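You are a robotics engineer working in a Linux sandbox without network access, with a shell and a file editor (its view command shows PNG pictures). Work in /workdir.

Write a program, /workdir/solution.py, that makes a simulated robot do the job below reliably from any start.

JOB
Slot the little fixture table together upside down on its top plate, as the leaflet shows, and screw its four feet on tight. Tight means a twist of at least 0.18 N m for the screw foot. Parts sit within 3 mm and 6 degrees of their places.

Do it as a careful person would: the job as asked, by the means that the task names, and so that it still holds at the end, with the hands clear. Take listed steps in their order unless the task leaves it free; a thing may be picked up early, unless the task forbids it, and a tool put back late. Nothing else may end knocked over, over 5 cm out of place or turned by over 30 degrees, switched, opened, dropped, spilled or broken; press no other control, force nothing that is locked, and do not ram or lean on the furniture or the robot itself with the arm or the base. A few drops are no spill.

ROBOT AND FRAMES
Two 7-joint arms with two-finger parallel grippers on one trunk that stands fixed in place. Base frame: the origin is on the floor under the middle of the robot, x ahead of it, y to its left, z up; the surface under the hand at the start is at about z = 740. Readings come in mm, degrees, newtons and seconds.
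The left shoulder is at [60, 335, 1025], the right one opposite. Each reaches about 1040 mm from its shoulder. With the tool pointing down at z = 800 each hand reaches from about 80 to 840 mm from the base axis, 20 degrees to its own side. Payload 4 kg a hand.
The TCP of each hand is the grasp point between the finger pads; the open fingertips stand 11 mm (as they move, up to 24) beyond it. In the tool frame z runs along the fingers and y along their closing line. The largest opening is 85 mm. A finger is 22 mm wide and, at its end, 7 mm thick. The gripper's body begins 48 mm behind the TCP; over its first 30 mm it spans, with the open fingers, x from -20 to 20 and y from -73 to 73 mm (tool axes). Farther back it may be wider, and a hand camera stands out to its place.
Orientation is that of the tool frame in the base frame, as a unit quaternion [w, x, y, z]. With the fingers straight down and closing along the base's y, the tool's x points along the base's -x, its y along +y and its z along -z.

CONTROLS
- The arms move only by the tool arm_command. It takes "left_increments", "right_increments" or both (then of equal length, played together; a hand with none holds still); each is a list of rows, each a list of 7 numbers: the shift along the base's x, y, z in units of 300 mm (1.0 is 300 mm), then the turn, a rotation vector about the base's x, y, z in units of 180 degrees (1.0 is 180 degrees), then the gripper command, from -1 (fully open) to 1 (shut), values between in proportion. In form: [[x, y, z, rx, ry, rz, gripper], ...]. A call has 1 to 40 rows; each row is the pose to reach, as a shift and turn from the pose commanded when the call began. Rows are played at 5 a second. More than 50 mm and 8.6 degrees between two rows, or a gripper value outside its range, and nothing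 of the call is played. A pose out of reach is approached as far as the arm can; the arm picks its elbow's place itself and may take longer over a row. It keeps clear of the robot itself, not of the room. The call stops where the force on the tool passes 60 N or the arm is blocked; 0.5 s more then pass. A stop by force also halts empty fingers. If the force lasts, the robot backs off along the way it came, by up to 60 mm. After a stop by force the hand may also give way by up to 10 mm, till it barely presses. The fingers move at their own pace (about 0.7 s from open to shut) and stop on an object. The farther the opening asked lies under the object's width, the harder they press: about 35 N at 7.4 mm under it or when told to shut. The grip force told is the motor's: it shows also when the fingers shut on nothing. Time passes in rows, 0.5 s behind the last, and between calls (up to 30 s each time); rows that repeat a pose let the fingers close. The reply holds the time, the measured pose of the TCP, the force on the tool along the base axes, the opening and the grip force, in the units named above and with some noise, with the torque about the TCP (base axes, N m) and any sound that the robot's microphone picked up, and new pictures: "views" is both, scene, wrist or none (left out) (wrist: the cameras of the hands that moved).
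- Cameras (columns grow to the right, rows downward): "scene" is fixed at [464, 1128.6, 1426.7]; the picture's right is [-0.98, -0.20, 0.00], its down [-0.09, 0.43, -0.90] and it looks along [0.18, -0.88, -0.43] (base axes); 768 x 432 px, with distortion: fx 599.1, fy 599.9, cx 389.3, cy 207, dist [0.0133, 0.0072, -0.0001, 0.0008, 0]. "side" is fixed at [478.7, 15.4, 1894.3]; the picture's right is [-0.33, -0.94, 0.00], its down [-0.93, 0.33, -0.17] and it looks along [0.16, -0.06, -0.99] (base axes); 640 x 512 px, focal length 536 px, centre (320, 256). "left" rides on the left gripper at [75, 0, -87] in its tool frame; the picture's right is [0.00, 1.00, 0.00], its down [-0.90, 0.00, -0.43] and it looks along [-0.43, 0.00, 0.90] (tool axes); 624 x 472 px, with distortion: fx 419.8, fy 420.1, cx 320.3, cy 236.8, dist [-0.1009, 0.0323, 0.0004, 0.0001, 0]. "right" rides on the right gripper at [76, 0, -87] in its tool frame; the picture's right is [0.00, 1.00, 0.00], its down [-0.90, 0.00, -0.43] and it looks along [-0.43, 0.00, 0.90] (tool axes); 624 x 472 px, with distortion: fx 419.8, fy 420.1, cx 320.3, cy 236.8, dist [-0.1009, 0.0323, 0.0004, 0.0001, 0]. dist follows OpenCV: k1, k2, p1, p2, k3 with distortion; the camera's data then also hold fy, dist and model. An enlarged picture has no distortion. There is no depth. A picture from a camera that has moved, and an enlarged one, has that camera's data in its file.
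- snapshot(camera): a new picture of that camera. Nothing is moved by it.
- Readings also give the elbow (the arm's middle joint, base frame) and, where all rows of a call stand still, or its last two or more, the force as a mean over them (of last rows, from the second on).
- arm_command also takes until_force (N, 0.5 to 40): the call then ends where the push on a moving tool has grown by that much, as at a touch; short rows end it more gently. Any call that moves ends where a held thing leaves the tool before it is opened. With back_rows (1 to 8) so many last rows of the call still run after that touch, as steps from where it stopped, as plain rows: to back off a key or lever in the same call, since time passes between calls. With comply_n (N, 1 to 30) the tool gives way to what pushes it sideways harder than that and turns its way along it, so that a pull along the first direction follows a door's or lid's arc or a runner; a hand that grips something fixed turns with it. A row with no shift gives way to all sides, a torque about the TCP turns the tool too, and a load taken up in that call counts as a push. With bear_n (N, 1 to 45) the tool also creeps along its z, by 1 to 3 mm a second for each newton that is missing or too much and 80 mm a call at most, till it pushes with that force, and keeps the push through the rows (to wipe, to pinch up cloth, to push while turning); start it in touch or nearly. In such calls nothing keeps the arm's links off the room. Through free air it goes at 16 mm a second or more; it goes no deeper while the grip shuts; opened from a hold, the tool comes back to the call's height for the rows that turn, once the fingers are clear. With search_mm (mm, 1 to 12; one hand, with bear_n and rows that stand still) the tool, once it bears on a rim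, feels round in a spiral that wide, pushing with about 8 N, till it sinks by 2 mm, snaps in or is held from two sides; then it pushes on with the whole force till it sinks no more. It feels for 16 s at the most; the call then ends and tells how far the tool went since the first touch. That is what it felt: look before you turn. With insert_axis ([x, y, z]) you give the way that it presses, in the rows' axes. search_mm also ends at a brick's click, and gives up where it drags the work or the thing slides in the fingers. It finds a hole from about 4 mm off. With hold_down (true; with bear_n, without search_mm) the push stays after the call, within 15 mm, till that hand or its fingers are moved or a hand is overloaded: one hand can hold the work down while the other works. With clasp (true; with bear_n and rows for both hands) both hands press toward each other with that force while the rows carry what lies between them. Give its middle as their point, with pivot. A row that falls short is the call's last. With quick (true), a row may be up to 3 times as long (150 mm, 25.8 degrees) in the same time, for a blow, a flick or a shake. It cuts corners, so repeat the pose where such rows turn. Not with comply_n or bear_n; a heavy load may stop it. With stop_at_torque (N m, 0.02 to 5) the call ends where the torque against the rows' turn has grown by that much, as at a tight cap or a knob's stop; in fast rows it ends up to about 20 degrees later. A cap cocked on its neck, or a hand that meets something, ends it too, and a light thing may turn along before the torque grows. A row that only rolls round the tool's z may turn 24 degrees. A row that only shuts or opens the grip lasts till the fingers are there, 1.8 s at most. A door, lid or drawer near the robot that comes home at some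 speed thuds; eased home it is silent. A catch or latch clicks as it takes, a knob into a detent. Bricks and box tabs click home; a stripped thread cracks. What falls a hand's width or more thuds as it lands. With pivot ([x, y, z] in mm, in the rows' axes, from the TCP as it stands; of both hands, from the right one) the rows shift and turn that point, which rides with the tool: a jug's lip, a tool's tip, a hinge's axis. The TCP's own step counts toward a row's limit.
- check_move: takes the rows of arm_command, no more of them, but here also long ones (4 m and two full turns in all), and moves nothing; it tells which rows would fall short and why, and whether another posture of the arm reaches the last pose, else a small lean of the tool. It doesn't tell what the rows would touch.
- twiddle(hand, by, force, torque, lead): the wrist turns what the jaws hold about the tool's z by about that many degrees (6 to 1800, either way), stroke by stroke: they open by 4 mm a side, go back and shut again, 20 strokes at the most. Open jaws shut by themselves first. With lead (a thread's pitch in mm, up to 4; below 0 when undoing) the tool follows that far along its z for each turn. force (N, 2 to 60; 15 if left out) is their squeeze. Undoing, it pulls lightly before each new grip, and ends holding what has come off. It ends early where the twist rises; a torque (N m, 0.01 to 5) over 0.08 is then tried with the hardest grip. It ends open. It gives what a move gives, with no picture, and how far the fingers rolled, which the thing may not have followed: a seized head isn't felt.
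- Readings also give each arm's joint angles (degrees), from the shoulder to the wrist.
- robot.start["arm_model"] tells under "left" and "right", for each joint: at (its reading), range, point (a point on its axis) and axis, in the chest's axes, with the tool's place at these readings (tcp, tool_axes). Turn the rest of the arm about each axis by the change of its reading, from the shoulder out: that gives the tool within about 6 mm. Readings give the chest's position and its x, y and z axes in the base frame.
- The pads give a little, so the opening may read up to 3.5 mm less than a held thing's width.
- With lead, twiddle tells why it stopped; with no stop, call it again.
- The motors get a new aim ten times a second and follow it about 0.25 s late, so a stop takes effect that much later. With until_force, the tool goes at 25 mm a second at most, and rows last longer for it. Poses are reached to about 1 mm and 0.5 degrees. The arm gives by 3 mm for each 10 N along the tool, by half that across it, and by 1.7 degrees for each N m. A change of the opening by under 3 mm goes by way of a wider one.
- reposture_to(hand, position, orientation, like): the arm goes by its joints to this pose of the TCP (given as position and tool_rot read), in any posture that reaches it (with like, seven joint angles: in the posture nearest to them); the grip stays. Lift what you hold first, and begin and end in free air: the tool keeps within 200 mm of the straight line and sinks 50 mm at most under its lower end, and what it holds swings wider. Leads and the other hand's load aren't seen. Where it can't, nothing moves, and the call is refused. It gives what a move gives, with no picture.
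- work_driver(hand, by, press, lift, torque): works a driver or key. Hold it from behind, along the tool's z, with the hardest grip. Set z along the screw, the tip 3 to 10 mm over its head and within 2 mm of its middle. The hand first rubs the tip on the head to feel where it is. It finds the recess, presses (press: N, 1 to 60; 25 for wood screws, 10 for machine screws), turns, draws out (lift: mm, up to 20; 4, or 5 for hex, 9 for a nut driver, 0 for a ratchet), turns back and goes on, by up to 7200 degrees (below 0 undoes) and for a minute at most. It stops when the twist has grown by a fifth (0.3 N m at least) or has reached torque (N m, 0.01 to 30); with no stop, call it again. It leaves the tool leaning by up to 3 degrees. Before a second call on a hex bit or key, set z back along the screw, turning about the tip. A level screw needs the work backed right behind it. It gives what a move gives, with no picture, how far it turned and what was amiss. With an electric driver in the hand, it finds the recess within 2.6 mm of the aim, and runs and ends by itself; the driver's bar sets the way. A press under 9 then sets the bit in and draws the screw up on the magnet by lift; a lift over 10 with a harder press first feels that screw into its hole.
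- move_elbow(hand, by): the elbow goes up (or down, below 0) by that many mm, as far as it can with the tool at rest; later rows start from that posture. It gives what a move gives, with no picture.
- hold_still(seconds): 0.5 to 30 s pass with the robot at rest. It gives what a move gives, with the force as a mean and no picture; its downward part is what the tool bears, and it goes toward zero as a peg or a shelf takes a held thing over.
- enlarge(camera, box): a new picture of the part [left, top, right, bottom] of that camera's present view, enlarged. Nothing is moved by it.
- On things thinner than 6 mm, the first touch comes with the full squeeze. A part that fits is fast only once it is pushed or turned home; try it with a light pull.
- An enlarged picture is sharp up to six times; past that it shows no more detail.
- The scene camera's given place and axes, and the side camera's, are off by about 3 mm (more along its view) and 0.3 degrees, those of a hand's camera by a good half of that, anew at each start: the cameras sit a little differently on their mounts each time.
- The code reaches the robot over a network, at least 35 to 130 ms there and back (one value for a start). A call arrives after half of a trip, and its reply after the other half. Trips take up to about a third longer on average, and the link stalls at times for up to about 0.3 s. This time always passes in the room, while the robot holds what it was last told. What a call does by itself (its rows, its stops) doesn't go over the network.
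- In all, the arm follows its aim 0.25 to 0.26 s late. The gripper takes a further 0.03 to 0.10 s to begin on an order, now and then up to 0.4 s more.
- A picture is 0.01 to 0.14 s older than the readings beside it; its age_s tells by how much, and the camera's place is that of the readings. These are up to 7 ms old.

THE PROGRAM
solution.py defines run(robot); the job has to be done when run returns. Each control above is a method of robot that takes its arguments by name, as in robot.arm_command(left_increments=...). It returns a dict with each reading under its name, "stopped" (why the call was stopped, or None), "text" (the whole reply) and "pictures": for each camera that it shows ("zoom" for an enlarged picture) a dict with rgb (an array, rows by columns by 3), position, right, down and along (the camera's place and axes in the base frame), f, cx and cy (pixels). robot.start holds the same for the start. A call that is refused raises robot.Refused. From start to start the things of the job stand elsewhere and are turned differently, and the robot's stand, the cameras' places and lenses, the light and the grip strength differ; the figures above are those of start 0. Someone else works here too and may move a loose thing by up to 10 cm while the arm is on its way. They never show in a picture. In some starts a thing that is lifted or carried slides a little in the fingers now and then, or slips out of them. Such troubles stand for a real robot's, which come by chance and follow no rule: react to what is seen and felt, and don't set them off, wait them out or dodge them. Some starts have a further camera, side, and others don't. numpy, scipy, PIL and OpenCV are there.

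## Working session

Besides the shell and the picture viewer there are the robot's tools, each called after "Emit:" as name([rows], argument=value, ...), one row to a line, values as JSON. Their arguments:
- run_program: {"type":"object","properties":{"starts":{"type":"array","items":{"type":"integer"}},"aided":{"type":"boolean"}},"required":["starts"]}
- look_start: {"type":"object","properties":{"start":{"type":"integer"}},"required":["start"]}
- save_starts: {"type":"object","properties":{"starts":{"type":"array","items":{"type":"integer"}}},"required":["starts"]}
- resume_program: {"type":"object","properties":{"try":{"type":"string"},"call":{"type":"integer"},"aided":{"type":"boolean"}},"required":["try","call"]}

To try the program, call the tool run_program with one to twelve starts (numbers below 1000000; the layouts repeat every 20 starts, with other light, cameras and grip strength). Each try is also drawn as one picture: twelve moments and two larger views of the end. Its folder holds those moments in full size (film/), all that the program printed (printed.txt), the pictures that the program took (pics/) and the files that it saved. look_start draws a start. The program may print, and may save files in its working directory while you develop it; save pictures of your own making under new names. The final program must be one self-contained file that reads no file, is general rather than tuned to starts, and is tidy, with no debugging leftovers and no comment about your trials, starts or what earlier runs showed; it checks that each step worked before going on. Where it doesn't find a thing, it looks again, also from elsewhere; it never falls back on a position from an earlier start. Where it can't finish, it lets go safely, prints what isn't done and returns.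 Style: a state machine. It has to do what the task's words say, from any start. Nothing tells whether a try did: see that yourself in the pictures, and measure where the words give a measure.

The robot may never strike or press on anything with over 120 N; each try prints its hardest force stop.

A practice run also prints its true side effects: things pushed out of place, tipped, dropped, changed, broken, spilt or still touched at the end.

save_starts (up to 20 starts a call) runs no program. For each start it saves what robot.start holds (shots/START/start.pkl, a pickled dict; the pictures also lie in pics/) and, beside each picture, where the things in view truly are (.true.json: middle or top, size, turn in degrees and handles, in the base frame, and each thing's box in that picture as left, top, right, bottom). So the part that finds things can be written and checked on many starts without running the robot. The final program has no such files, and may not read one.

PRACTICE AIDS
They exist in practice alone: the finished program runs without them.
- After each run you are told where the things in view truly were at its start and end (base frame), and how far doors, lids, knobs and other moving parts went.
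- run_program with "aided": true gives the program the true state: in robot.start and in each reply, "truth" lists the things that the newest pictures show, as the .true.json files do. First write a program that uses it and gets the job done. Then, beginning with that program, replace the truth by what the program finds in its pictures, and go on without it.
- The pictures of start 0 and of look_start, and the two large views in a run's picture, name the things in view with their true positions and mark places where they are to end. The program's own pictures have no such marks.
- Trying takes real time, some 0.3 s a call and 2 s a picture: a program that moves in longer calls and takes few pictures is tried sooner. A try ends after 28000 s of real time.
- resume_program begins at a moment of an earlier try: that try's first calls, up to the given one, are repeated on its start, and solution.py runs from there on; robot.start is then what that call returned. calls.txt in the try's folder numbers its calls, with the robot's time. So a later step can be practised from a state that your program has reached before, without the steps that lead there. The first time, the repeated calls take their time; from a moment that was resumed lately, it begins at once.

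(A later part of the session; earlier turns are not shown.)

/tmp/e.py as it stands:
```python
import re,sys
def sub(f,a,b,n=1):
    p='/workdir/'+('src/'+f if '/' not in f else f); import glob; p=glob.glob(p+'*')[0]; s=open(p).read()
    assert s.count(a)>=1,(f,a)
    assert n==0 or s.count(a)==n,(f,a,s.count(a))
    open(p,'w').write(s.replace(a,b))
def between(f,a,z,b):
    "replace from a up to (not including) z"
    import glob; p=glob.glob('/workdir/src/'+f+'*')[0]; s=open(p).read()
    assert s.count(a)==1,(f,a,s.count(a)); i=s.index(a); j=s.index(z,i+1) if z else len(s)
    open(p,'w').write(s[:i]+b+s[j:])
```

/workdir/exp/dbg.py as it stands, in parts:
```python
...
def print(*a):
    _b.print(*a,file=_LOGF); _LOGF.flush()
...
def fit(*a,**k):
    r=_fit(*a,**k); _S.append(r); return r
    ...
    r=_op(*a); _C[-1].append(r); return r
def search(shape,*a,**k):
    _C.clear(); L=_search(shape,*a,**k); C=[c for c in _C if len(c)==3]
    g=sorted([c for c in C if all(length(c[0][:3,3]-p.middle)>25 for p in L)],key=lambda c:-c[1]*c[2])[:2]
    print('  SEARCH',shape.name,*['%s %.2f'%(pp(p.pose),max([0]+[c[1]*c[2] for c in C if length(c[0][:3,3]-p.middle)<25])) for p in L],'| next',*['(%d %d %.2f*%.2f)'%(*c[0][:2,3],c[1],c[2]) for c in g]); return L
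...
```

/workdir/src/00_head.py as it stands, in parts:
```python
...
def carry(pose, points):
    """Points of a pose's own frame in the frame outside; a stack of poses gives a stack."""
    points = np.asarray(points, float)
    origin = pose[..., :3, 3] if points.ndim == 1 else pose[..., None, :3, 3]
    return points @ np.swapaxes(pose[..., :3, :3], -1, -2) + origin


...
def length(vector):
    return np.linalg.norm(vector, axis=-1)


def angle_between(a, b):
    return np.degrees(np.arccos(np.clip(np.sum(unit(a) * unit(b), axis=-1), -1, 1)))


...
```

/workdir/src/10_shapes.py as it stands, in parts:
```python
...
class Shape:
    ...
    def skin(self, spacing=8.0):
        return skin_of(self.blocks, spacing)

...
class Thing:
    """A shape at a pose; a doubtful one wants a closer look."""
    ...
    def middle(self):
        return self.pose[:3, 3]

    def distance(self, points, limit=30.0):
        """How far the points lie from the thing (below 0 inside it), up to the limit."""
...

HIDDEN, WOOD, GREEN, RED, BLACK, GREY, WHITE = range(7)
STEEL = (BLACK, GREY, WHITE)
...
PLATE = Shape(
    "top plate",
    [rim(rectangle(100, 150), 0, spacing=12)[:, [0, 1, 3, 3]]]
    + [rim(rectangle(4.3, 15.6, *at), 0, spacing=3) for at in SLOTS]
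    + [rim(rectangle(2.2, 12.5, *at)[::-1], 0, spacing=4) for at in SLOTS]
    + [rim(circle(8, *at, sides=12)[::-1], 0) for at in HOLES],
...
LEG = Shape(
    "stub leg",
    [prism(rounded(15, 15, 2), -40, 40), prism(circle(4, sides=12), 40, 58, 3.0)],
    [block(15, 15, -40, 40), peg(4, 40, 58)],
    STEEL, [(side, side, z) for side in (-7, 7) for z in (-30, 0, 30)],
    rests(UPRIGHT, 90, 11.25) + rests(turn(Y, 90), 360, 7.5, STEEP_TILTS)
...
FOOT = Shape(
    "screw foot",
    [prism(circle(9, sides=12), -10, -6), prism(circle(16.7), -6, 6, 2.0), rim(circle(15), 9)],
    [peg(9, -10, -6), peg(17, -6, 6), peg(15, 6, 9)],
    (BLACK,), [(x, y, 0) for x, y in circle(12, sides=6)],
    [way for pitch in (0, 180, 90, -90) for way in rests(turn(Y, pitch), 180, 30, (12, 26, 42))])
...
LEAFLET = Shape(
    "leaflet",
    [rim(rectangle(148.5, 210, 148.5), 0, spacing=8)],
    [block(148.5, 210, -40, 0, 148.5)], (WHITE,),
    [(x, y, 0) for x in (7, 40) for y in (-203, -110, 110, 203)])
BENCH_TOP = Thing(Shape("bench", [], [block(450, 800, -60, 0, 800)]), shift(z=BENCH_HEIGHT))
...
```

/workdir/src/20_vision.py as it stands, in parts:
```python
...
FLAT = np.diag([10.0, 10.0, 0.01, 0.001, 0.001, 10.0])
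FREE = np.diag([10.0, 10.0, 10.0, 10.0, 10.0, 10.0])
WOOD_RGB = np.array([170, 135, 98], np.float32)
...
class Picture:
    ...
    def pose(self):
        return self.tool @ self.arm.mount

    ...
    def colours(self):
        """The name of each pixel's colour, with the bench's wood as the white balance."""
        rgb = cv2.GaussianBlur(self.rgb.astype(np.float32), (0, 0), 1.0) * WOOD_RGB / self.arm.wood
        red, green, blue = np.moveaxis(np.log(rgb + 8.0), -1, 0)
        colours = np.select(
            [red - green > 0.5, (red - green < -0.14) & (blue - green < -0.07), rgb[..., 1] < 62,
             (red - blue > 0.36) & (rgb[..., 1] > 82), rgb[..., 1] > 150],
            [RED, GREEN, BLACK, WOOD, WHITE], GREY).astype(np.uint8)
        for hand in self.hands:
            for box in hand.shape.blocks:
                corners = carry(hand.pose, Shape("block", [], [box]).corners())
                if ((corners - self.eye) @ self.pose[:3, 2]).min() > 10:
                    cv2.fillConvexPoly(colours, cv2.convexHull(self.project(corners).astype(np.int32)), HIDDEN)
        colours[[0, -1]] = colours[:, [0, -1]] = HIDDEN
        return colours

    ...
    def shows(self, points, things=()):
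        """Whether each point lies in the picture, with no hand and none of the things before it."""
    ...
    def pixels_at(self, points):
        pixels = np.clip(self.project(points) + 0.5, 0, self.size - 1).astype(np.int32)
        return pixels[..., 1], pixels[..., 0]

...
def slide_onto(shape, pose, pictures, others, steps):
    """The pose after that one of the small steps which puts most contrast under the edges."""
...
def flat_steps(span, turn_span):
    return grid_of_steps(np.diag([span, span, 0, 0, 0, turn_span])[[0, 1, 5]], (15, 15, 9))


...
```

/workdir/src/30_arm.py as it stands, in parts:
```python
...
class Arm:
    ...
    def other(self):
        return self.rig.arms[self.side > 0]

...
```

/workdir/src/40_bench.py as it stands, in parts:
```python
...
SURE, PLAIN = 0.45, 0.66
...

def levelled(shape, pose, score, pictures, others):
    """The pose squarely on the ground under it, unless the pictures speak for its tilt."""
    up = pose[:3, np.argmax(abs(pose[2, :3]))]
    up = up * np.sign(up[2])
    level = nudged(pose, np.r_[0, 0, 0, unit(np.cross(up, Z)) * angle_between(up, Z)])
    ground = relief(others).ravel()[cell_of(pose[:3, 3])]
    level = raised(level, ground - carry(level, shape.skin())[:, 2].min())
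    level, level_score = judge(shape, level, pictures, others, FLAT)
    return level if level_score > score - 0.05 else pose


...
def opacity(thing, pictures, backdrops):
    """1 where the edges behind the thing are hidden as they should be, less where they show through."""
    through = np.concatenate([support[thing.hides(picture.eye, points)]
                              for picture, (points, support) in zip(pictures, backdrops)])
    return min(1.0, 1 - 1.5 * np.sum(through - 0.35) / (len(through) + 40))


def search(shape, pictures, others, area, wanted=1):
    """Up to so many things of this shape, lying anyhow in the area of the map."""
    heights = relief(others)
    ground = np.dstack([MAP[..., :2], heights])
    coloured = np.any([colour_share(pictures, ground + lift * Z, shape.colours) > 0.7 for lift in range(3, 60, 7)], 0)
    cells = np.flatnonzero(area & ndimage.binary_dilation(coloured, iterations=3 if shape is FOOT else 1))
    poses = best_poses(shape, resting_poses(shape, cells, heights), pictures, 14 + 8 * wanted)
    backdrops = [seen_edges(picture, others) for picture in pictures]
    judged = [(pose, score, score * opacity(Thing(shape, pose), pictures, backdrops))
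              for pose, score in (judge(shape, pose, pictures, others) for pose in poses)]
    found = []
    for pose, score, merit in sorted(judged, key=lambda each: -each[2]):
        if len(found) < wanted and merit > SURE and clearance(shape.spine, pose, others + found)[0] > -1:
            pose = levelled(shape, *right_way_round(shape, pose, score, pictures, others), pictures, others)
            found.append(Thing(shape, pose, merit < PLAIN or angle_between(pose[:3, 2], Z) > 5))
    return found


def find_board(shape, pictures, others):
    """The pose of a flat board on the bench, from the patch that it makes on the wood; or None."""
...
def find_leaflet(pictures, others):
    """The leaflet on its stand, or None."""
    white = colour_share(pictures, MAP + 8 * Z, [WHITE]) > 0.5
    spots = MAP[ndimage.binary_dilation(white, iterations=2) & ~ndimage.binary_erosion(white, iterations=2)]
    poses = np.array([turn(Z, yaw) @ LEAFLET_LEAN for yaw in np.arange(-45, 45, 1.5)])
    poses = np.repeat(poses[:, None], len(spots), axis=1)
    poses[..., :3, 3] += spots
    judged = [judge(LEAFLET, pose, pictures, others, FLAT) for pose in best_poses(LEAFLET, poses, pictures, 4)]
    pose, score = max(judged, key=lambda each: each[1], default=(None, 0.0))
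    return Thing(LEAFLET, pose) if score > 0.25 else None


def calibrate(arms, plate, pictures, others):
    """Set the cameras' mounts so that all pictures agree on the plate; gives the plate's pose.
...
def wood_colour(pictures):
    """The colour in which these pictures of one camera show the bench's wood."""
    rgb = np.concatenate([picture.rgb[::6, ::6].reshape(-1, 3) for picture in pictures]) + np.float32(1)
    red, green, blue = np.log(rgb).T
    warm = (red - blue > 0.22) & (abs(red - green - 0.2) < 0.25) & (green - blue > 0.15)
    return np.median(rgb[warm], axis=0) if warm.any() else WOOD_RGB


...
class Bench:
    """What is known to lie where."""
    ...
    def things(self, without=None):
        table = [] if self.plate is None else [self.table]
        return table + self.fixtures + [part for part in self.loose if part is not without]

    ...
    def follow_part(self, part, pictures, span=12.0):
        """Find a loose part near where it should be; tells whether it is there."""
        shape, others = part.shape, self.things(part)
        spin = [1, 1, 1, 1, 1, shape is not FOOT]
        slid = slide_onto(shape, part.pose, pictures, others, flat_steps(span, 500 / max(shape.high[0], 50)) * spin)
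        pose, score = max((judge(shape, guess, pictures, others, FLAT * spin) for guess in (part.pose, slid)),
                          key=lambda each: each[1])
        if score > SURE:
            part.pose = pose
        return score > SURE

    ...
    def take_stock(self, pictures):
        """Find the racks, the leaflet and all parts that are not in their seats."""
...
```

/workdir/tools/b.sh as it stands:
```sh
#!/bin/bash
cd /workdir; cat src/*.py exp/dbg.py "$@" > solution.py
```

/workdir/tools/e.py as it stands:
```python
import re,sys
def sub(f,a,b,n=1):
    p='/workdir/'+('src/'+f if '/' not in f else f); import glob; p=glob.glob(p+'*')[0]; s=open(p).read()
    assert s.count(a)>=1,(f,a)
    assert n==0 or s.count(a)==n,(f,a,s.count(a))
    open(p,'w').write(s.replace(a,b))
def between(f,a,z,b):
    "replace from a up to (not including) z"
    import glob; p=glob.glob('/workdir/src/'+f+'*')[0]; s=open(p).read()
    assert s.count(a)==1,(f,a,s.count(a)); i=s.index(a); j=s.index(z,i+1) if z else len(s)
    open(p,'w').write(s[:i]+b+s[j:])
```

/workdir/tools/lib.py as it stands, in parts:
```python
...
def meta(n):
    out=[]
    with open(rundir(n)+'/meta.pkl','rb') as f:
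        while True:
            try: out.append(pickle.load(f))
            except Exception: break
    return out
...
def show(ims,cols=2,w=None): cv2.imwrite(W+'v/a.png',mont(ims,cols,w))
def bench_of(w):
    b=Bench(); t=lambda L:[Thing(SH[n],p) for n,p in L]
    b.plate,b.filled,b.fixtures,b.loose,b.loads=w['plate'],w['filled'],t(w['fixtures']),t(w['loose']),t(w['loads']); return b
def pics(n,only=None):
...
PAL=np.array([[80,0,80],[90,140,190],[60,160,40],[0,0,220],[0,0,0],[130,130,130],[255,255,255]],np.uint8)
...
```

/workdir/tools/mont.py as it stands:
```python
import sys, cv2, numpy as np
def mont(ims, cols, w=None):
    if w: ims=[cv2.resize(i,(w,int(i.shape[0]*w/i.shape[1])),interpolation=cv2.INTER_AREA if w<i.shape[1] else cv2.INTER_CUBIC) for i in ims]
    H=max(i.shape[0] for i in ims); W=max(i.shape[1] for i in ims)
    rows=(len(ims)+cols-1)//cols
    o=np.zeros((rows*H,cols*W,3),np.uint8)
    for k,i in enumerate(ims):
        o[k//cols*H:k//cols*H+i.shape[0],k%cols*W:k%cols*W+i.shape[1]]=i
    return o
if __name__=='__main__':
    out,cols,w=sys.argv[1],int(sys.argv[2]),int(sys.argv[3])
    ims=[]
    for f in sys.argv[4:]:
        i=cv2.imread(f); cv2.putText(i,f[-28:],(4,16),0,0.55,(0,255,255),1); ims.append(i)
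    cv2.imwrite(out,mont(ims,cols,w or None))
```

```bash
cd /workdir; cat > /tmp/g.py <<'E'
exec(open('/workdir/tools/lib.py').read())
_o=opacity; _j=judge; LOG=[]
def judge(shape,pose,P,others,*a,**k):
    r=_j(shape,pose,P,others,*a,**k); LOG.append([shape,*r,P,others]); return r
def opacity(t,*a):
    r=_o(t,*a); c=LOG[-1]; ch=[fit(t.shape,t.pose@np.diag([k,k,k,1]),c[3],c[4],0*FREE,(0.8,))[1] for k in (.35,.55,.75)]; c+= [r,ch]; return r
for a in sys.argv[1:]:
    r,s,n0,n1=map(int,a.split(':')); P=list(pics((r,s),range(n0,n1)).values()); arms=[P[0].arm,P[0].arm.other]; LOG.clear()
    for a in arms: a.wood=wood_colour([p for p in P if p.arm is a])
    if n0: B=P[-1].bench; B.loose=[p for p in B.loose if p.shape not in (LEG,FOOT)]
    else: B=Bench(); B.plate=calibrate(arms,find_board(PLATE,P,[]),P,[])
    B.take_stock(P); print(r,s)
    for sh in (LEG,FOOT):
        C=sorted([c for c in LOG if c[0] is sh and len(c)==7],key=lambda c:-c[2]); K=[]
        for c in C:
            if all(length(c[1][:3,3]-k[1][:3,3])>40 for k in K): K.append(c)
        for c in K[:7]: print('   ',sh.name[:5],'%d %d t%d  %.2f op %.2f'%(*c[1][:2,3],angle_between(c[1][:3,2],Z),c[2],c[5]),np.round(c[6],2))
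E
export OMP_NUM_THREADS=1; (python3 /tmp/g.py 19:20:0:99 19:31:0:99 > /tmp/s1 2>&1 & python3 /tmp/g.py 20:6:365:398 20:19:0:44 > /tmp/s2 2>&1; wait); cat /tmp/s1 /tmp/s2
```

```text
19 20
    stub  728 346 t1  0.79 op 1.00 [0.29 0.31 0.36]
    stub  910 208 t2  0.76 op 1.00 [0.23 0.3  0.41]
    stub  795 70 t25  0.71 op 1.00 [0.29 0.3  0.41]
    stub  745 15 t90  0.64 op 1.00 [0.17 0.24 0.31]
    stub  887 -247 t14  0.58 op 1.00 [0.21 0.37 0.44]
    stub  907 -175 t45  0.56 op 1.00 [0.59 0.62 0.53]
    stub  880 -299 t14  0.55 op 0.95 [0.5  0.4  0.47]
    screw 607 -593 t0  0.84 op 1.00 [0.06 0.14 0.26]
    screw 751 -508 t2  0.84 op 1.00 [0.07 0.2  0.45]
    screw 895 -550 t1  0.81 op 1.00 [0.24 0.41 0.37]
    screw 498 -355 t1  0.77 op 1.00 [0.07 0.17 0.42]
    screw 1043 -705 t46  0.45 op 1.00 [0.25 0.25 0.45]
    screw 725 -12 t93  0.40 op 0.78 [0.3  0.27 0.33]
    screw 758 35 t56  0.33 op 0.95 [0.26 0.36 0.35]
19 31
    stub  717 17 t0  0.88 op 1.00 [0.27 0.36 0.49]
    stub  631 386 t1  0.78 op 0.98 [0.31 0.28 0.42]
    stub  857 69 t89  0.75 op 1.00 [0.16 0.2  0.31]
    stub  858 7 t91  0.68 op 0.87 [0.19 0.12 0.33]
    stub  908 -179 t45  0.61 op 1.00 [0.57 0.47 0.52]
    stub  904 50 t16  0.60 op 1.00 [0.3  0.37 0.44]
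    stub  909 -128 t33  0.57 op 1.00 [0.55 0.48 0.56]
    screw 724 -558 t2  0.78 op 1.00 [0.12 0.21 0.33]
    screw 644 -530 t1  0.73 op 1.00 [0.08 0.11 0.25]
    screw 603 -228 t5  0.65 op 1.00 [0.22 0.26 0.4 ]
    screw 520 -468 t26  0.55 op 1.00 [0.14 0.22 0.41]
    screw 1069 -656 t50  0.45 op 1.00 [0.23 0.21 0.5 ]
    screw 968 -659 t48  0.36 op 1.00 [0.11 0.23 0.25]
    screw 1029 -657 t46  0.36 op 1.00 [0.15 0.23 0.22]
20 6
    stub  719 516 t0  0.76 op 1.00 [0.25 0.31 0.36]
    stub  547 34 t86  0.62 op 0.64 [0.47 0.34 0.36]
    stub  601 197 t89  0.60 op 0.53 [0.38 0.31 0.33]
    stub  542 120 t92  0.59 op 0.53 [0.34 0.38 0.26]
    stub  672 32 t60  0.58 op 0.45 [0.38 0.36 0.39]
    stub  539 167 t88  0.58 op 0.50 [0.39 0.32 0.53]
    stub  664 140 t102  0.54 op 0.46 [0.28 0.41 0.39]
    screw 706 -388 t3  0.83 op 1.00 [0.07 0.18 0.35]
    screw 746 -317 t6  0.82 op 1.00 [0.07 0.16 0.33]
    screw 747 -427 t4  0.80 op 1.00 [0.1  0.18 0.34]
    screw 648 -383 t1  0.79 op 1.00 [0.06 0.12 0.36]
    screw 544 111 t103  0.71 op 0.75 [0.18 0.26 0.4 ]
    screw 566 142 t81  0.65 op 0.74 [0.25 0.47 0.56]
    screw 699 47 t84  0.63 op 0.89 [0.26 0.44 0.38]
20 19
    stub  560 391 t0  0.81 op 0.98 [0.28 0.24 0.35]
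    stub  828 383 t2  0.81 op 1.00 [0.27 0.3  0.42]
    stub  671 416 t0  0.76 op 1.00 [0.21 0.33 0.4 ]
    stub  559 55 t0  0.73 op 1.00 [0.24 0.24 0.36]
    stub  565 192 t14  0.55 op 0.47 [0.3  0.33 0.38]
    stub  896 -135 t15  0.48 op 0.93 [0.33 0.32 0.37]
    stub  902 108 t30  0.48 op 1.00 [0.42 0.45 0.43]
    screw 642 -226 t2  0.80 op 1.00 [0.24 0.28 0.42]
    screw 714 -199 t0  0.76 op 1.00 [0.19 0.25 0.4 ]
    screw 675 -555 t1  0.74 op 1.00 [0.2  0.24 0.28]
    screw 521 -484 t171  0.58 op 1.00 [0.07 0.28 0.32]
    screw 1039 -655 t49  0.42 op 1.00 [0.25 0.19 0.45]
```

```bash
cd /workdir; cat > /tmp/g.py <<'E'
exec(open('/workdir/tools/lib.py').read())
def col(P,pts,things):
    out=[]
    for p in P:
        q=pts[p.shows(pts,things)]
        if len(q): out.append(cv2.GaussianBlur(p.rgb.astype(np.float32),(0,0),1)[p.pixels_at(q)]*WOOD_RGB/p.arm.wood)
    c=np.concatenate(out); L=np.log(c+8); return 'g%s rb%s'%(np.percentile(c[:,1],[10,50,90]).round(),np.percentile(L[:,0]-L[:,2],[10,50,90]).round(2))
ims=[]
for s in (1,6,13,19):
    M=meta((20,s)); n,d=[(n,d) for k,n,d in M if k=='state' and d['name']=='choose'][0]; B=bench_of(d['world'])
    P=list(pics((20,s),range(n+1)).values()); print(s,P[0].arm.wood,P[-1].arm.wood)
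    lf=B.fixtures[-1]; print('  leaflet',col(P,carry(lf.pose,[(x,y,.5) for x in range(5,100,7) for y in range(-200,200,9)]),B.things()))
    for t in B.loose:
        if t.shape is LEG: print('  leg t%d'%angle_between(t.pose[:3,2],Z),col(P,carry(t.pose,LEG.spine),[]),' top',col(P,carry(t.pose,[(x,y,40) for x in(-10,10) for y in (-10,10)]),[]))
    t=B.loose[0]; print('  rib',col(P,carry(t.pose,t.shape.spine),[]))
    ims+=[P[3].rgb[:,:,::-1],PAL[P[3].colours]]
show(ims[::2]+ims[1::2],4,400)
E
python3 /tmp/g.py
```

```text
1 [146. 117.  83.] [132. 105.  75.]
  leaflet g[ 72. 204. 236.] rb[0.08 0.11 0.13]
  leg t2 g[ 44.  58. 227.] rb[0.03 0.26 0.36]  top g[223. 228. 238.] rb[0.03 0.03 0.04]
  leg t0 g[ 38.  80. 167.] rb[-0.07  0.04  0.05]  top g[140. 158. 214.] rb[0.03 0.04 0.05]
  leg t0 g[ 48.  66. 171.] rb[0.04 0.17 0.31]  top g[160. 171. 205.] rb[0.03 0.04 0.07]
  leg t90 g[ 72.  84. 101.] rb[-0.07 -0.05  0.03]  top g[ 63.  92. 150.] rb[-0.02  0.04  0.06]
  rib g[ 66.  85. 145.] rb[0.04 0.11 0.17]
6 [128. 108.  82.] [137. 114.  86.]
  leaflet g[ 68. 194. 232.] rb[0.08 0.13 0.15]
  leg t1 g[ 58.  68. 145.] rb[0.02 0.05 0.1 ]  top g[108. 113. 119.] rb[0.02 0.03 0.06]
  leg t0 g[ 51. 112. 146.] rb[-0.13  0.02  0.04]  top g[103. 124. 141.] rb[0.02 0.03 0.04]
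  leg t1 g[ 49.  65. 144.] rb[-0.06  0.02  0.12]  top g[106. 128. 146.] rb[0.02 0.03 0.04]
  leg t0 g[ 40. 125. 143.] rb[-0.08  0.02  0.22]  top g[136. 145. 163.] rb[0.01 0.02 0.03]
  rib g[ 63.  87. 130.] rb[0.03 0.09 0.13]
13 [133. 108.  79.] [126. 107.  78.]
  leaflet g[ 91. 224. 257.] rb[0.06 0.09 0.1 ]
  leg t0 g[ 64. 107. 151.] rb[-0.11  0.03  0.18]  top g[114. 138. 153.] rb[0.03 0.04 0.04]
  leg t1 g[ 61. 114. 147.] rb[0.03 0.04 0.17]  top g[107. 125. 137.] rb[0.03 0.04 0.09]
  leg t0 g[ 64.  68. 135.] rb[-0.    0.03  0.11]  top g[109. 114. 126.] rb[0.03 0.04 0.09]
  leg t90 g[ 57. 112. 147.] rb[-0.06 -0.05  0.05]  top g[ 74. 120. 206.] rb[0.03 0.13 0.27]
  rib g[ 74.  88. 121.] rb[0.04 0.09 0.11]
19 [128. 103.  70.] [119.  97.  68.]
  leaflet g[ 79. 220. 256.] rb[0.09 0.12 0.14]
  leg t0 g[ 60. 107. 200.] rb[0.02 0.05 0.25]  top g[155. 196. 214.] rb[0.01 0.02 0.03]
  leg t1 g[ 63.  73. 137.] rb[0.03 0.06 0.21]  top g[122. 132. 139.] rb[0.04 0.04 0.09]
  leg t0 g[ 60. 122. 173.] rb[0.02 0.05 0.29]  top g[132. 151. 179.] rb[0.01 0.04 0.05]
  leg t0 g[ 53.  76. 177.] rb[0.02 0.13 0.3 ]  top g[154. 173. 214.] rb[-0.    0.02  0.04]
  rib g[ 74.  92. 130.] rb[0.04 0.08 0.15]
```

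View /workdir/v/a.png

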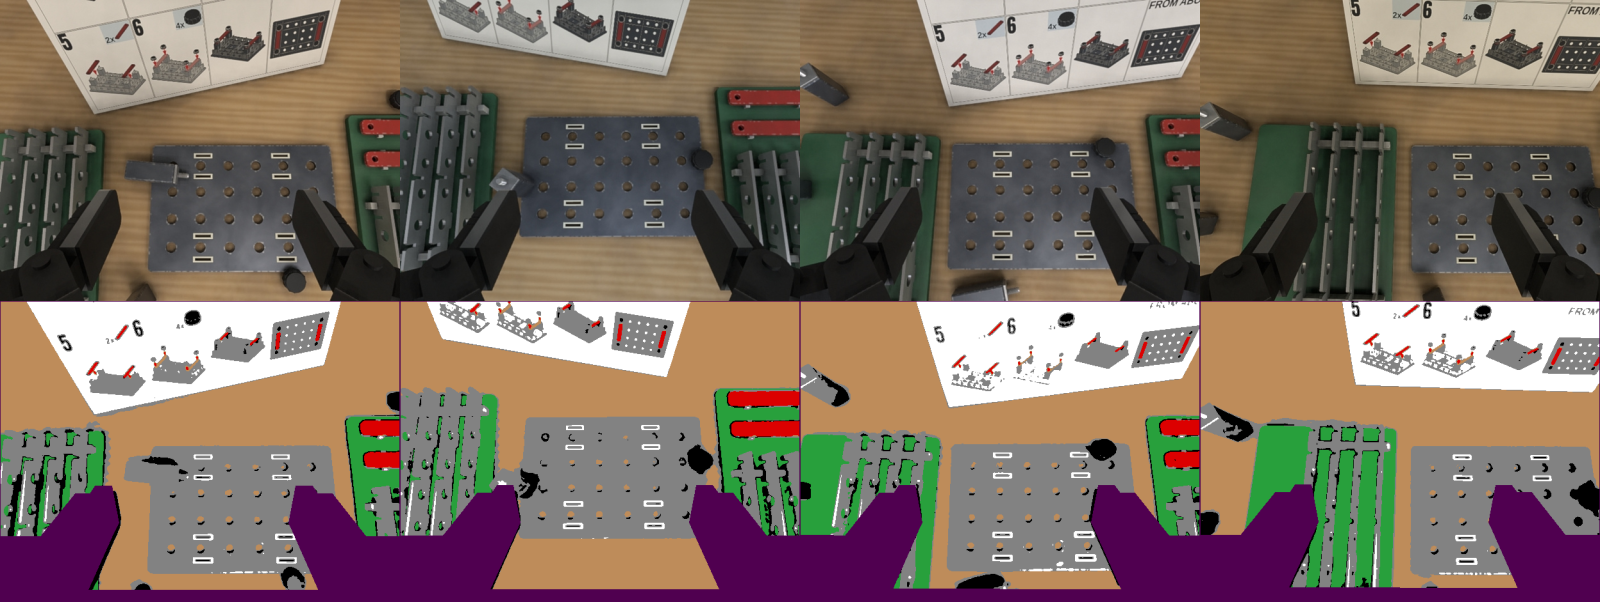

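```bash
cd /workdir; cat > /tmp/a.py <<'E'
exec(open('/workdir/tools/e.py').read())
sub('10','GREY, WHITE = range(7)','GREY, WHITE, CREAM = range(8)')
sub('10','(WHITE,),','(WHITE, CREAM),')
sub('40','[WHITE]) > 0.5','LEAFLET.colours) > 0.5')
sub('20','''(rgb[..., 1] > 82), rgb[..., 1] > 150],
            [RED, GREEN, BLACK, WOOD, WHITE], GREY)''','''(rgb[..., 1] > 82), rgb[..., 1] < 150, red - blue > 0.07],
            [RED, GREEN, BLACK, WOOD, GREY, CREAM], WHITE)''')
sub('40','1 - 1.5 * np.sum(through - 0.35)','1 - 1.5 * np.sum(through - 0.35)')
E
python3 /tmp/a.py; export OMP_NUM_THREADS=1; (tools/stock 19:20 > /tmp/s1 2>&1 & tools/stock 19:31 > /tmp/s2 2>&1; wait); cat /tmp/s1 /tmp/s2; tools/b.sh; (while sleep 60; do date; free -m | grep Mem; done > /tmp/ps.txt 2>&1 &)
```

```text
19 20 30s missing [0, 0, 0, 0, 0] ['long rib@[680.0, 200.0, 775.0] off 3', 'long rib@[680.0, 96.0, 775.0] off 3', 'stub leg@[907.0, 209.0, 789.0] off 4', 'stub leg@[745.0, 6.0, 761.0] off 7']
     (728 346 t1 0.79) (910 208 t2 0.76) (795 70 t25 0.71) (751 17 t89 0.61) | next (883 -284 0.51*0.98) (746 -7 0.45*0.73)
     (607 -592 t0 0.84) (750 -508 t0 0.84) (895 -550 t0 0.81) (498 -355 t0 0.77) | next (1043 -705 0.45*1.00) (1058 -703 0.43*1.00)
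19 31 30s missing [0, 0, 0, 0, 0] ['stub leg@[866.0, 4.0, 755.0] off 57']
     (717 17 t0 0.88) (631 386 t1 0.77) (857 68 t90 0.75) (908 -179 t45 0.61) | next (858 7 0.68*0.87) (858 7 0.50*0.88)
     (724 -557 t0 0.78) (644 -530 t0 0.73) (603 -230 t0 0.65) (519 -467 t0 0.55) | next (1069 -656 0.45*1.00) (968 -659 0.36*1.00)
```

```bash
cd /workdir; cat > /tmp/a.py <<'E'
exec(open('/workdir/tools/e.py').read())
sub('40','def search(','''def steadiness(thing, others):
    """1 where the thing is borne up on all sides of its middle, less where it would fall."""
    points = carry(thing.pose, thing.shape.skin(4.0))
    props = [BENCH_TOP] + [other for other in others if other.shape is not LEAFLET]
    touching = points[np.min([prop.distance(points, 7.0) for prop in props], axis=0) < 6, :2].astype(np.float32)
    steady = len(touching) and cv2.pointPolygonTest(cv2.convexHull(touching), thing.middle[:2].tolist(), True) > -4
    return 1.0 if steady else 0.8


def search(''')
sub('40','''    judged = [(pose, score, score * opacity(Thing(shape, pose), pictures, backdrops))
              for pose, score in (judge(shape, pose, pictures, others) for pose in poses)]
''','''    judged = []
    for guess in poses:
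        pose, score = judge(shape, guess, pictures, others)
        thing = Thing(shape, pose)
        judged.append((pose, score, score * opacity(thing, pictures, backdrops) * steadiness(thing, others)))
''')
sub('40','def levelled(','''def judge_nearby(shape, pose, pictures, others, span):
    """Judge the shape at its best place within the span round the pose, at the same height and tilt."""
    spin = [1, 1, 1, 1, 1, shape is not FOOT or abs(pose[2, 2]) < 0.95]
    slid = slide_onto(shape, pose, pictures, others, flat_steps(span, 500 / max(shape.high[0], 50)) * spin)
    return max((judge(shape, guess, pictures, others, FLAT * spin) for guess in (pose, slid)), key=lambda each: each[1])


def levelled(''')
sub('40','level, level_score = judge(shape, level, pictures, others, FLAT)','level, level_score = judge_nearby(shape, level, pictures, others, 8.0)')
between('40','        shape, others = part.shape, self.things(part)','        if score > SURE:\n            part.pose','        pose, score = judge_nearby(part.shape, part.pose, pictures, self.things(part), span)\n')
sub('exp/dbg.py','def search(shape','''_st=steadiness
def steadiness(*a):
    r=_st(*a); _C[-1][2]*=r; return r
def search(shape''')
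sub('tools/stock','for a in sys.argv','''_s=steadiness
def steadiness(*a):
    r=_s(*a); LOG[-1][3]*=r; return r
for a in sys.argv''')
E
python3 /tmp/a.py; export OMP_NUM_THREADS=1; (tools/stock 19:20 > /tmp/s1 2>&1 & tools/stock 19:31 > /tmp/s2 2>&1; wait); cat /tmp/s1 /tmp/s2; tools/b.sh
```

```text
19 20 33s missing [0, 0, 0, 0, 0] ['long rib@[680.0, 200.0, 775.0] off 3', 'long rib@[680.0, 96.0, 775.0] off 3', 'stub leg@[907.0, 209.0, 789.0] off 4']
     (728 346 t1 0.79) (910 208 t2 0.76) (795 70 t25 0.71) (746 14 t90 0.61) | next (883 -284 0.51*0.78) (746 -7 0.45*0.73)
     (607 -592 t0 0.84) (750 -508 t0 0.84) (895 -550 t0 0.81) (498 -355 t0 0.77) | next (1043 -705 0.45*1.00) (1058 -703 0.43*1.00)
19 31 32s missing [0, 0, 0, 0, 0] []
     (717 17 t0 0.88) (631 386 t1 0.77) (857 68 t90 0.75) (858 7 t91 0.59) | next (908 -179 0.61*0.80) (902 -207 0.60*0.80)
     (724 -557 t0 0.78) (644 -530 t0 0.73) (603 -230 t0 0.65) (519 -467 t0 0.55) | next (1069 -656 0.45*1.00) (968 -659 0.36*1.00)
```

Emit:
run_program(starts=[0,10,12,17,3,9,11,7], aided=true)

```text
start 0: the program ran to its end; ended at 1538 s after 749 calls; force stops 0; side effects: none; picture: runs/021_start0/film.png
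truly, at the start (base frame, mm): long rib middle [680.0, 200.0, 775.0], turned 0.0 degrees; long rib middle [680.0, 165.0, 775.0], turned 0.0 degrees; long rib middle [680.0, 130.0, 775.0], turned 0.0 degrees; long rib middle [680.0, 96.0, 775.0], turned 0.0 degrees; cross rib middle [635.0, -315.0, 774.0], turned 0.0 degrees; cross rib middle [635.0, -350.0, 774.0], turned 0.0 degrees; cross rib middle [635.0, -385.0, 774.0], turned 0.0 degrees; cross rib middle [635.0, -420.0, 774.0], turned 0.0 degrees; cross rib middle [635.0, -455.0, 774.0], turned 0.0 degrees; stub leg middle [907.0, 209.0, 789.0], turned -133.0 degrees; stub leg middle [745.0, 6.0, 761.0], turned -173.0 degrees; stub leg middle [793.0, 75.0, 790.0], turned 91.0 degrees; stub leg middle [726.0, 348.0, 789.0], turned 8.0 degrees; tie bar middle [773.0, -385.0, 762.0], turned -90.0 degrees; tie bar middle [827.0, -385.0, 762.0], turned -90.0 degrees; screw foot middle [606.0, -593.0, 749.0], turned 87.0 degrees
truly, at the end (base frame, mm): long rib middle [748.0, -108.0, 761.0], turned -90.0 degrees; long rib middle [654.0, -109.0, 761.0], turned -90.0 degrees; long rib middle [782.0, -108.0, 761.0], turned 90.0 degrees; long rib middle [619.0, -109.0, 761.0], turned -90.0 degrees; cross rib middle [701.0, 24.0, 764.0], turned 0.0 degrees; cross rib middle [701.0, -12.0, 764.0], turned 0.0 degrees; cross rib middle [701.0, -108.0, 764.0], turned 0.0 degrees; cross rib middle [701.0, -205.0, 764.0], turned 0.0 degrees; cross rib middle [701.0, -241.0, 764.0], turned 0.0 degrees; stub leg middle [636.0, 6.0, 795.0], turned 88.0 degrees; stub leg middle [765.0, 7.0, 795.0], turned -92.0 degrees; stub leg middle [636.0, -224.0, 795.0], turned -92.0 degrees; stub leg middle [765.0, -222.0, 795.0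], turned 91.0 degrees; tie bar middle [700.0, -223.0, 829.0], turned -178.0 degrees; tie bar middle [701.0, 6.0, 829.0], turned 1.0 degrees; screw foot middle [765.0, -222.0, 841.0], turned -155.0 degrees
filled 19 setbacks 0 t 1538.5 real 2033 cpu 221

start 10: the program ran to its end; ended at 1936 s after 942 calls; force stops 0; side effects: none; picture: runs/021_start10/film.png
truly, at the start (base frame, mm): long rib middle [680.0, 250.0, 775.0], turned 0.0 degrees; long rib middle [680.0, 215.0, 775.0], turned 0.0 degrees; long rib middle [680.0, 180.0, 775.0], turned 0.0 degrees; long rib middle [680.0, 146.0, 775.0], turned 0.0 degrees; cross rib middle [643.0, -269.0, 774.0], turned -1.0 degrees; cross rib middle [642.0, -304.0, 774.0], turned -1.0 degrees; cross rib middle [641.0, -339.0, 774.0], turned -1.0 degrees; cross rib middle [640.0, -374.0, 774.0], turned -1.0 degrees; cross rib middle [639.0, -409.0, 774.0], turned -1.0 degrees; stub leg middle [632.0, 389.0, 789.0], turned 106.0 degrees; stub leg middle [624.0, 122.0, 789.0], turned -178.0 degrees; stub leg middle [783.0, 48.0, 795.0], turned -130.0 degrees; stub leg middle [840.0, 393.0, 789.0], turned -14.0 degrees; tie bar middle [779.0, -342.0, 762.0], turned -91.0 degrees; tie bar middle [833.0, -343.0, 762.0], turned -91.0 degrees; screw foot middle [556.0, -448.0, 761.0], turned -158.0 degrees
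truly, at the end (base frame, mm): long rib middle [653.0, -59.0, 761.0], turned -89.0 degrees; long rib middle [747.0, -57.0, 761.0], turned -89.0 degrees; long rib middle [618.0, -59.0, 761.0], turned -89.0 degrees; long rib middle [782.0, -56.0, 761.0], turned 90.0 degrees; cross rib middle [699.0, 75.0, 764.0], turned 1.0 degrees; cross rib middle [699.0, 39.0, 764.0], turned 1.0 degrees; cross rib middle [700.0, -58.0, 764.0], turned 1.0 degrees; cross rib middle [701.0, -155.0, 764.0], turned 1.0 degrees; cross rib middle [701.0, -190.0, 764.0], turned 1.0 degrees; stub leg middle [765.0, -171.0, 795.0], turned 179.0 degrees; stub leg middle [763.0, 58.0, 795.0], turned -91.0 degrees; stub leg middle [636.0, -174.0, 795.0], turned 178.0 degrees; stub leg middle [634.0, 55.0, 795.0], turned -91.0 degrees; tie bar middle [701.0, -172.0, 829.0], turned -178.0 degrees; tie bar middle [698.0, 56.0, 829.0], turned 1.0 degrees; screw foot middle [636.0, -174.0, 841.0], turned -54.0 degrees
filled 19 setbacks 6 t 1935.7 real 2321 cpu 288

start 12: the program ran to its end; ended at 2227 s after 985 calls; force stops 0; side effects: none; picture: runs/021_start12/film.png
truly, at the start (base frame, mm): long rib middle [680.0, 250.0, 775.0], turned 0.0 degrees; long rib middle [680.0, 215.0, 775.0], turned 0.0 degrees; long rib middle [680.0, 180.0, 775.0], turned 0.0 degrees; long rib middle [680.0, 146.0, 775.0], turned 0.0 degrees; cross rib middle [614.0, -281.0, 774.0], turned -2.0 degrees; cross rib middle [613.0, -316.0, 774.0], turned -2.0 degrees; cross rib middle [612.0, -351.0, 774.0], turned -2.0 degrees; cross rib middle [611.0, -386.0, 774.0], turned -2.0 degrees; cross rib middle [610.0, -421.0, 774.0], turned -2.0 degrees; stub leg middle [547.0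, 433.0, 755.0], turned 31.0 degrees; stub leg middle [691.0, 118.0, 787.0], turned -90.0 degrees; stub leg middle [527.0, 396.0, 789.0], turned 6.0 degrees; stub leg middle [604.0, 64.0, 795.0], turned 113.0 degrees; tie bar middle [750.0, -354.0, 762.0], turned -92.0 degrees; tie bar middle [804.0, -356.0, 762.0], turned -92.0 degrees; screw foot middle [812.0, -510.0, 761.0], turned -175.0 degrees
truly, at the end (base frame, mm): long rib middle [653.0, -59.0, 761.0], turned -90.0 degrees; long rib middle [747.0, -58.0, 761.0], turned -90.0 degrees; long rib middle [618.0, -59.0, 761.0], turned -90.0 degrees; long rib middle [782.0, -58.0, 761.0], turned 90.0 degrees; cross rib middle [700.0, 74.0, 764.0], turned 1.0 degrees; cross rib middle [700.0, 38.0, 764.0], turned 1.0 degrees; cross rib middle [700.0, -59.0, 764.0], turned 0.0 degrees; cross rib middle [701.0, -155.0, 764.0], turned 1.0 degrees; cross rib middle [701.0, -191.0, 764.0], turned 1.0 degrees; stub leg middle [635.0, 55.0, 795.0], turned -92.0 degrees; stub leg middle [765.0, -172.0, 795.0], turned 178.0 degrees; stub leg middle [636.0, -174.0, 795.0], turned -2.0 degrees; stub leg middle [764.0, 57.0, 795.0], turned 179.0 degrees; tie bar middle [701.0, -173.0, 829.0], turned -179.0 degrees; tie bar middle [700.0, 56.0, 829.0], turned 2.0 degrees; screw foot middle [764.0, 57.0, 841.0], turned -53.0 degrees
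filled 19 setbacks 4 t 2227.1 real 2835 cpu 575

start 17: the program ran to its end; ended at 1843 s after 889 calls; force stops 0; side effects: none; picture: runs/021_start17/film.png
truly, at the start (base frame, mm): long rib middle [704.0, 430.0, 775.0], turned -4.0 degrees; long rib middle [701.0, 395.0, 775.0], turned -4.0 degrees; long rib middle [699.0, 360.0, 775.0], turned -4.0 degrees; long rib middle [696.0, 326.0, 775.0], turned -4.0 degrees; cross rib middle [641.0, -127.0, 774.0], turned 0.0 degrees; cross rib middle [641.0, -162.0, 774.0], turned 0.0 degrees; cross rib middle [641.0, -197.0, 774.0], turned 0.0 degrees; cross rib middle [642.0, -232.0, 774.0], turned 0.0 degrees; cross rib middle [642.0, -267.0, 774.0], turned 0.0 degrees; stub leg middle [580.0, 480.0, 801.0], turned -19.0 degrees; stub leg middle [674.0, 297.0, 785.0], turned 90.0 degrees; stub leg middle [555.0, 567.0, 789.0], turned 75.0 degrees; stub leg middle [704.0, 169.0, 795.0], turned -126.0 degrees; tie bar middle [779.0, -196.0, 762.0], turned -90.0 degrees; tie bar middle [833.0, -196.0, 762.0], turned -90.0 degrees; screw foot middle [505.0, -255.0, 749.0], turned 171.0 degrees
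truly, at the end (base frame, mm): long rib middle [783.0, 90.0, 761.0], turned -90.0 degrees; long rib middle [748.0, 90.0, 761.0], turned -90.0 degrees; long rib middle [653.0, 89.0, 761.0], turned -90.0 degrees; long rib middle [619.0, 89.0, 761.0], turned -90.0 degrees; cross rib middle [701.0, 186.0, 764.0], turned 0.0 degrees; cross rib middle [701.0, 222.0, 764.0], turned -180.0 degrees; cross rib middle [701.0, 90.0, 764.0], turned 0.0 degrees; cross rib middle [701.0, -7.0, 764.0], turned 0.0 degrees; cross rib middle [701.0, -43.0, 764.0], turned 0.0 degrees; stub leg middle [636.0, -26.0, 795.0], turned -92.0 degrees; stub leg middle [766.0, -24.0, 795.0], turned -2.0 degrees; stub leg middle [636.0, 203.0, 795.0], turned 90.0 degrees; stub leg middle [765.0, 205.0, 795.0], turned -91.0 degrees; tie bar middle [702.0, -26.0, 829.0], turned -179.0 degrees; tie bar middle [699.0, 203.0, 829.0], turned 1.0 degrees; screw foot middle [765.0, 205.0, 841.0], turned -95.0 degrees
filled 19 setbacks 4 t 1842.9 real 2278 cpu 262

start 3: the program ran to its end; ended at 2306 s after 1004 calls; force stops 0; side effects: none; picture: runs/021_start3/film.png
truly, at the start (base frame, mm): long rib middle [680.0, 400.0, 775.0], turned 0.0 degrees; long rib middle [680.0, 365.0, 775.0], turned 0.0 degrees; long rib middle [680.0, 330.0, 775.0], turned 0.0 degrees; long rib middle [680.0, 295.0, 775.0], turned 0.0 degrees; cross rib middle [635.0, -115.0, 774.0], turned 0.0 degrees; cross rib middle [635.0, -150.0, 774.0], turned 0.0 degrees; cross rib middle [635.0, -185.0, 774.0], turned 0.0 degrees; cross rib middle [635.0, -220.0, 774.0], turned 0.0 degrees; cross rib middle [635.0, -255.0, 774.0], turned 0.0 degrees; stub leg middle [857.0, 250.0, 755.0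], turned 100.0 degrees; stub leg middle [544.0, 188.0, 755.0], turned 0.0 degrees; stub leg middle [689.0, 204.0, 795.0], turned 98.0 degrees; stub leg middle [570.0, 541.0, 789.0], turned -59.0 degrees; tie bar middle [773.0, -185.0, 762.0], turned -90.0 degrees; tie bar middle [827.0, -185.0, 762.0], turned -90.0 degrees; screw foot middle [673.0, -389.0, 749.0], turned 46.0 degrees
truly, at the end (base frame, mm): long rib middle [783.0, 91.0, 761.0], turned 90.0 degrees; long rib middle [619.0, 91.0, 761.0], turned 90.0 degrees; long rib middle [748.0, 91.0, 761.0], turned -90.0 degrees; long rib middle [654.0, 91.0, 761.0], turned -90.0 degrees; cross rib middle [702.0, 188.0, 764.0], turned 0.0 degrees; cross rib middle [702.0, 223.0, 764.0], turned 0.0 degrees; cross rib middle [701.0, 91.0, 764.0], turned 0.0 degrees; cross rib middle [701.0, -6.0, 764.0], turned 0.0 degrees; cross rib middle [701.0, -41.0, 764.0], turned 0.0 degrees; stub leg middle [765.0, -23.0, 795.0], turned 0.0 degrees; stub leg middle [637.0, 205.0, 795.0], turned 178.0 degrees; stub leg middle [766.0, 206.0, 795.0], turned 89.0 degrees; stub leg middle [636.0, -24.0, 795.0], turned 179.0 degrees; tie bar middle [701.0, -24.0, 829.0], turned -179.0 degrees; tie bar middle [702.0, 205.0, 829.0], turned 1.0 degrees; screw foot middle [766.0, 206.0, 841.0], turned 110.0 degrees
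filled 19 setbacks 6 t 2306.3 real 3044 cpu 719

start 9: the program ran to its end; ended at 378 s after 140 calls; force stops 0; side effects: long rib is still touched; picture: runs/021_start9/film.png
truly, at the start (base frame, mm): long rib middle [682.0, 323.0, 775.0], turned 1.0 degrees; long rib middle [683.0, 288.0, 775.0], turned 1.0 degrees; long rib middle [684.0, 253.0, 775.0], turned 1.0 degrees; long rib middle [684.0, 218.0, 775.0], turned 1.0 degrees; cross rib middle [635.0, -215.0, 774.0], turned 0.0 degrees; cross rib middle [635.0, -250.0, 774.0], turned 0.0 degrees; cross rib middle [635.0, -285.0, 774.0], turned 0.0 degrees; cross rib middle [635.0, -320.0, 774.0], turned 0.0 degrees; cross rib middle [635.0, -355.0, 774.0], turned 0.0 degrees; stub leg middle [768.0, 451.0, 789.0], turned -24.0 degrees; stub leg middle [530.0, 449.0, 789.0], turned -59.0 degrees; stub leg middle [592.0, 528.0, 755.0], turned -158.0 degrees; stub leg middle [902.0, 345.0, 755.0], turned -179.0 degrees; tie bar middle [773.0, -285.0, 762.0], turned -90.0 degrees; tie bar middle [827.0, -285.0, 762.0], turned -90.0 degrees; screw foot middle [656.0, -487.0, 749.0], turned 81.0 degrees
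truly, at the end (base frame, mm): long rib middle [682.0, 323.0, 775.0], turned 1.0 degrees; long rib middle [683.0, 288.0, 775.0], turned 1.0 degrees; long rib middle [687.0, -9.0, 787.0], turned -90.0 degrees; long rib middle [722.0, -11.0, 761.0], turned -90.0 degrees; cross rib middle [635.0, -215.0, 774.0], turned 0.0 degrees; cross rib middle [635.0, -250.0, 774.0], turned 0.0 degrees; cross rib middle [635.0, -285.0, 774.0], turned 0.0 degrees; cross rib middle [635.0, -320.0, 774.0], turned 0.0 degrees; cross rib middle [635.0, -355.0, 774.0], turned 0.0 degrees; stub leg middle [768.0, 451.0, 789.0], turned -24.0 degrees; stub leg middle [530.0, 449.0, 789.0], turned -59.0 degrees; stub leg middle [592.0, 528.0, 755.0], turned -158.0 degrees; stub leg middle [902.0, 345.0, 755.0], turned -179.0 degrees; tie bar middle [773.0, -285.0, 762.0], turned -90.0 degrees; tie bar middle [827.0, -285.0, 762.0], turned -90.0 degrees; screw foot middle [626.0, -532.0, 749.0], turned 81.0 degrees
filled 1 setbacks 9 t 377.9 real 676 cpu 136

start 11: the program ran to its end; ended at 842 s after 318 calls; force stops 0; side effects: none; picture: runs/021_start11/film.png
truly, at the start (base frame, mm): long rib middle [680.0, 250.0, 775.0], turned 0.0 degrees; long rib middle [680.0, 215.0, 775.0], turned 0.0 degrees; long rib middle [680.0, 180.0, 775.0], turned 0.0 degrees; long rib middle [680.0, 145.0, 775.0], turned 0.0 degrees; cross rib middle [649.0, -268.0, 774.0], turned -3.0 degrees; cross rib middle [647.0, -303.0, 774.0], turned -3.0 degrees; cross rib middle [645.0, -338.0, 774.0], turned -3.0 degrees; cross rib middle [643.0, -373.0, 774.0], turned -3.0 degrees; cross rib middle [640.0, -408.0, 774.0], turned -3.0 degrees; stub leg middle [631.0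, 386.0, 789.0], turned 101.0 degrees; stub leg middle [717.0, 18.0, 795.0], turned 173.0 degrees; stub leg middle [866.0, 4.0, 755.0], turned -117.0 degrees; stub leg middle [860.0, 61.0, 755.0], turned -151.0 degrees; tie bar middle [782.0, -346.0, 762.0], turned -93.0 degrees; tie bar middle [836.0, -349.0, 762.0], turned -93.0 degrees; screw foot middle [519.0, -468.0, 752.0], turned 26.0 degrees
truly, at the end (base frame, mm): long rib middle [680.0, 250.0, 775.0], turned 0.0 degrees; long rib middle [680.0, 215.0, 775.0], turned 0.0 degrees; long rib middle [680.0, 180.0, 775.0], turned 0.0 degrees; long rib middle [680.0, 145.0, 775.0], turned 0.0 degrees; cross rib middle [649.0, -268.0, 774.0], turned -3.0 degrees; cross rib middle [647.0, -303.0, 774.0], turned -3.0 degrees; cross rib middle [645.0, -338.0, 774.0], turned -3.0 degrees; cross rib middle [643.0, -373.0, 774.0], turned -3.0 degrees; cross rib middle [640.0, -408.0, 774.0], turned -3.0 degrees; stub leg middle [631.0, 386.0, 789.0], turned 101.0 degrees; stub leg middle [732.0, 387.0, 789.0], turned -180.0 degrees; stub leg middle [866.0, 4.0, 755.0], turned -117.0 degrees; stub leg middle [860.0, 61.0, 755.0], turned -151.0 degrees; tie bar middle [782.0, -346.0, 762.0], turned -93.0 degrees; tie bar middle [836.0, -349.0, 762.0], turned -93.0 degrees; screw foot middle [519.0, -468.0, 752.0], turned 26.0 degrees
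filled 0 setbacks 8 t 842.0 real 1310 cpu 461

start 7: the program ran to its end; ended at 1372 s after 707 calls; force stops 0; side effects: none; picture: runs/021_start7/film.png
truly, at the start (base frame, mm): long rib middle [750.0, 195.0, 775.0], turned -5.0 degrees; long rib middle [747.0, 160.0, 775.0], turned -5.0 degrees; long rib middle [744.0, 125.0, 775.0], turned -5.0 degrees; long rib middle [741.0, 90.0, 775.0], turned -5.0 degrees; cross rib middle [677.0, -301.0, 774.0], turned 0.0 degrees; cross rib middle [677.0, -336.0, 774.0], turned 0.0 degrees; cross rib middle [677.0, -371.0, 774.0], turned 0.0 degrees; cross rib middle [677.0, -406.0, 774.0], turned 0.0 degrees; cross rib middle [677.0, -441.0, 774.0], turned 0.0 degrees; stub leg middle [618.0, 294.0, 801.0], turned -19.0 degrees; stub leg middle [550.0, 204.0, 789.0], turned 77.0 degrees; stub leg middle [893.0, -55.0, 789.0], turned -172.0 degrees; stub leg middle [685.0, 259.0, 801.0], turned -96.0 degrees; tie bar middle [815.0, -370.0, 762.0], turned -90.0 degrees; tie bar middle [869.0, -370.0, 762.0], turned -90.0 degrees; screw foot middle [732.0, -620.0, 749.0], turned -6.0 degrees
truly, at the end (base frame, mm): long rib middle [630.0, -94.0, 761.0], turned -100.0 degrees; long rib middle [537.0, -78.0, 761.0], turned -100.0 degrees; long rib middle [502.0, -72.0, 761.0], turned -100.0 degrees; long rib middle [664.0, -100.0, 761.0], turned -100.0 degrees; cross rib middle [605.0, 45.0, 764.0], turned -10.0 degrees; cross rib middle [599.0, 10.0, 764.0], turned -9.0 degrees; cross rib middle [583.0, -86.0, 764.0], turned -10.0 degrees; cross rib middle [567.0, -181.0, 764.0], turned -10.0 degrees; cross rib middle [561.0, -216.0, 764.0], turned -10.0 degrees; stub leg middle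 [666.0, 17.0, 795.0], turned -10.0 degrees; stub leg middle [538.0, 37.0, 795.0], turned 80.0 degrees; stub leg middle [627.0, -209.0, 795.0], turned -100.0 degrees; stub leg middle [500.0, -187.0, 795.0], turned 170.0 degrees; tie bar middle [565.0, -199.0, 829.0], turned -9.0 degrees; tie bar middle [603.0, 28.0, 829.0], turned -9.0 degrees; screw foot middle [732.0, -620.0, 749.0], turned -6.0 degrees
filled 15 setbacks 8 t 1372.0 real 1410 cpu 186
```

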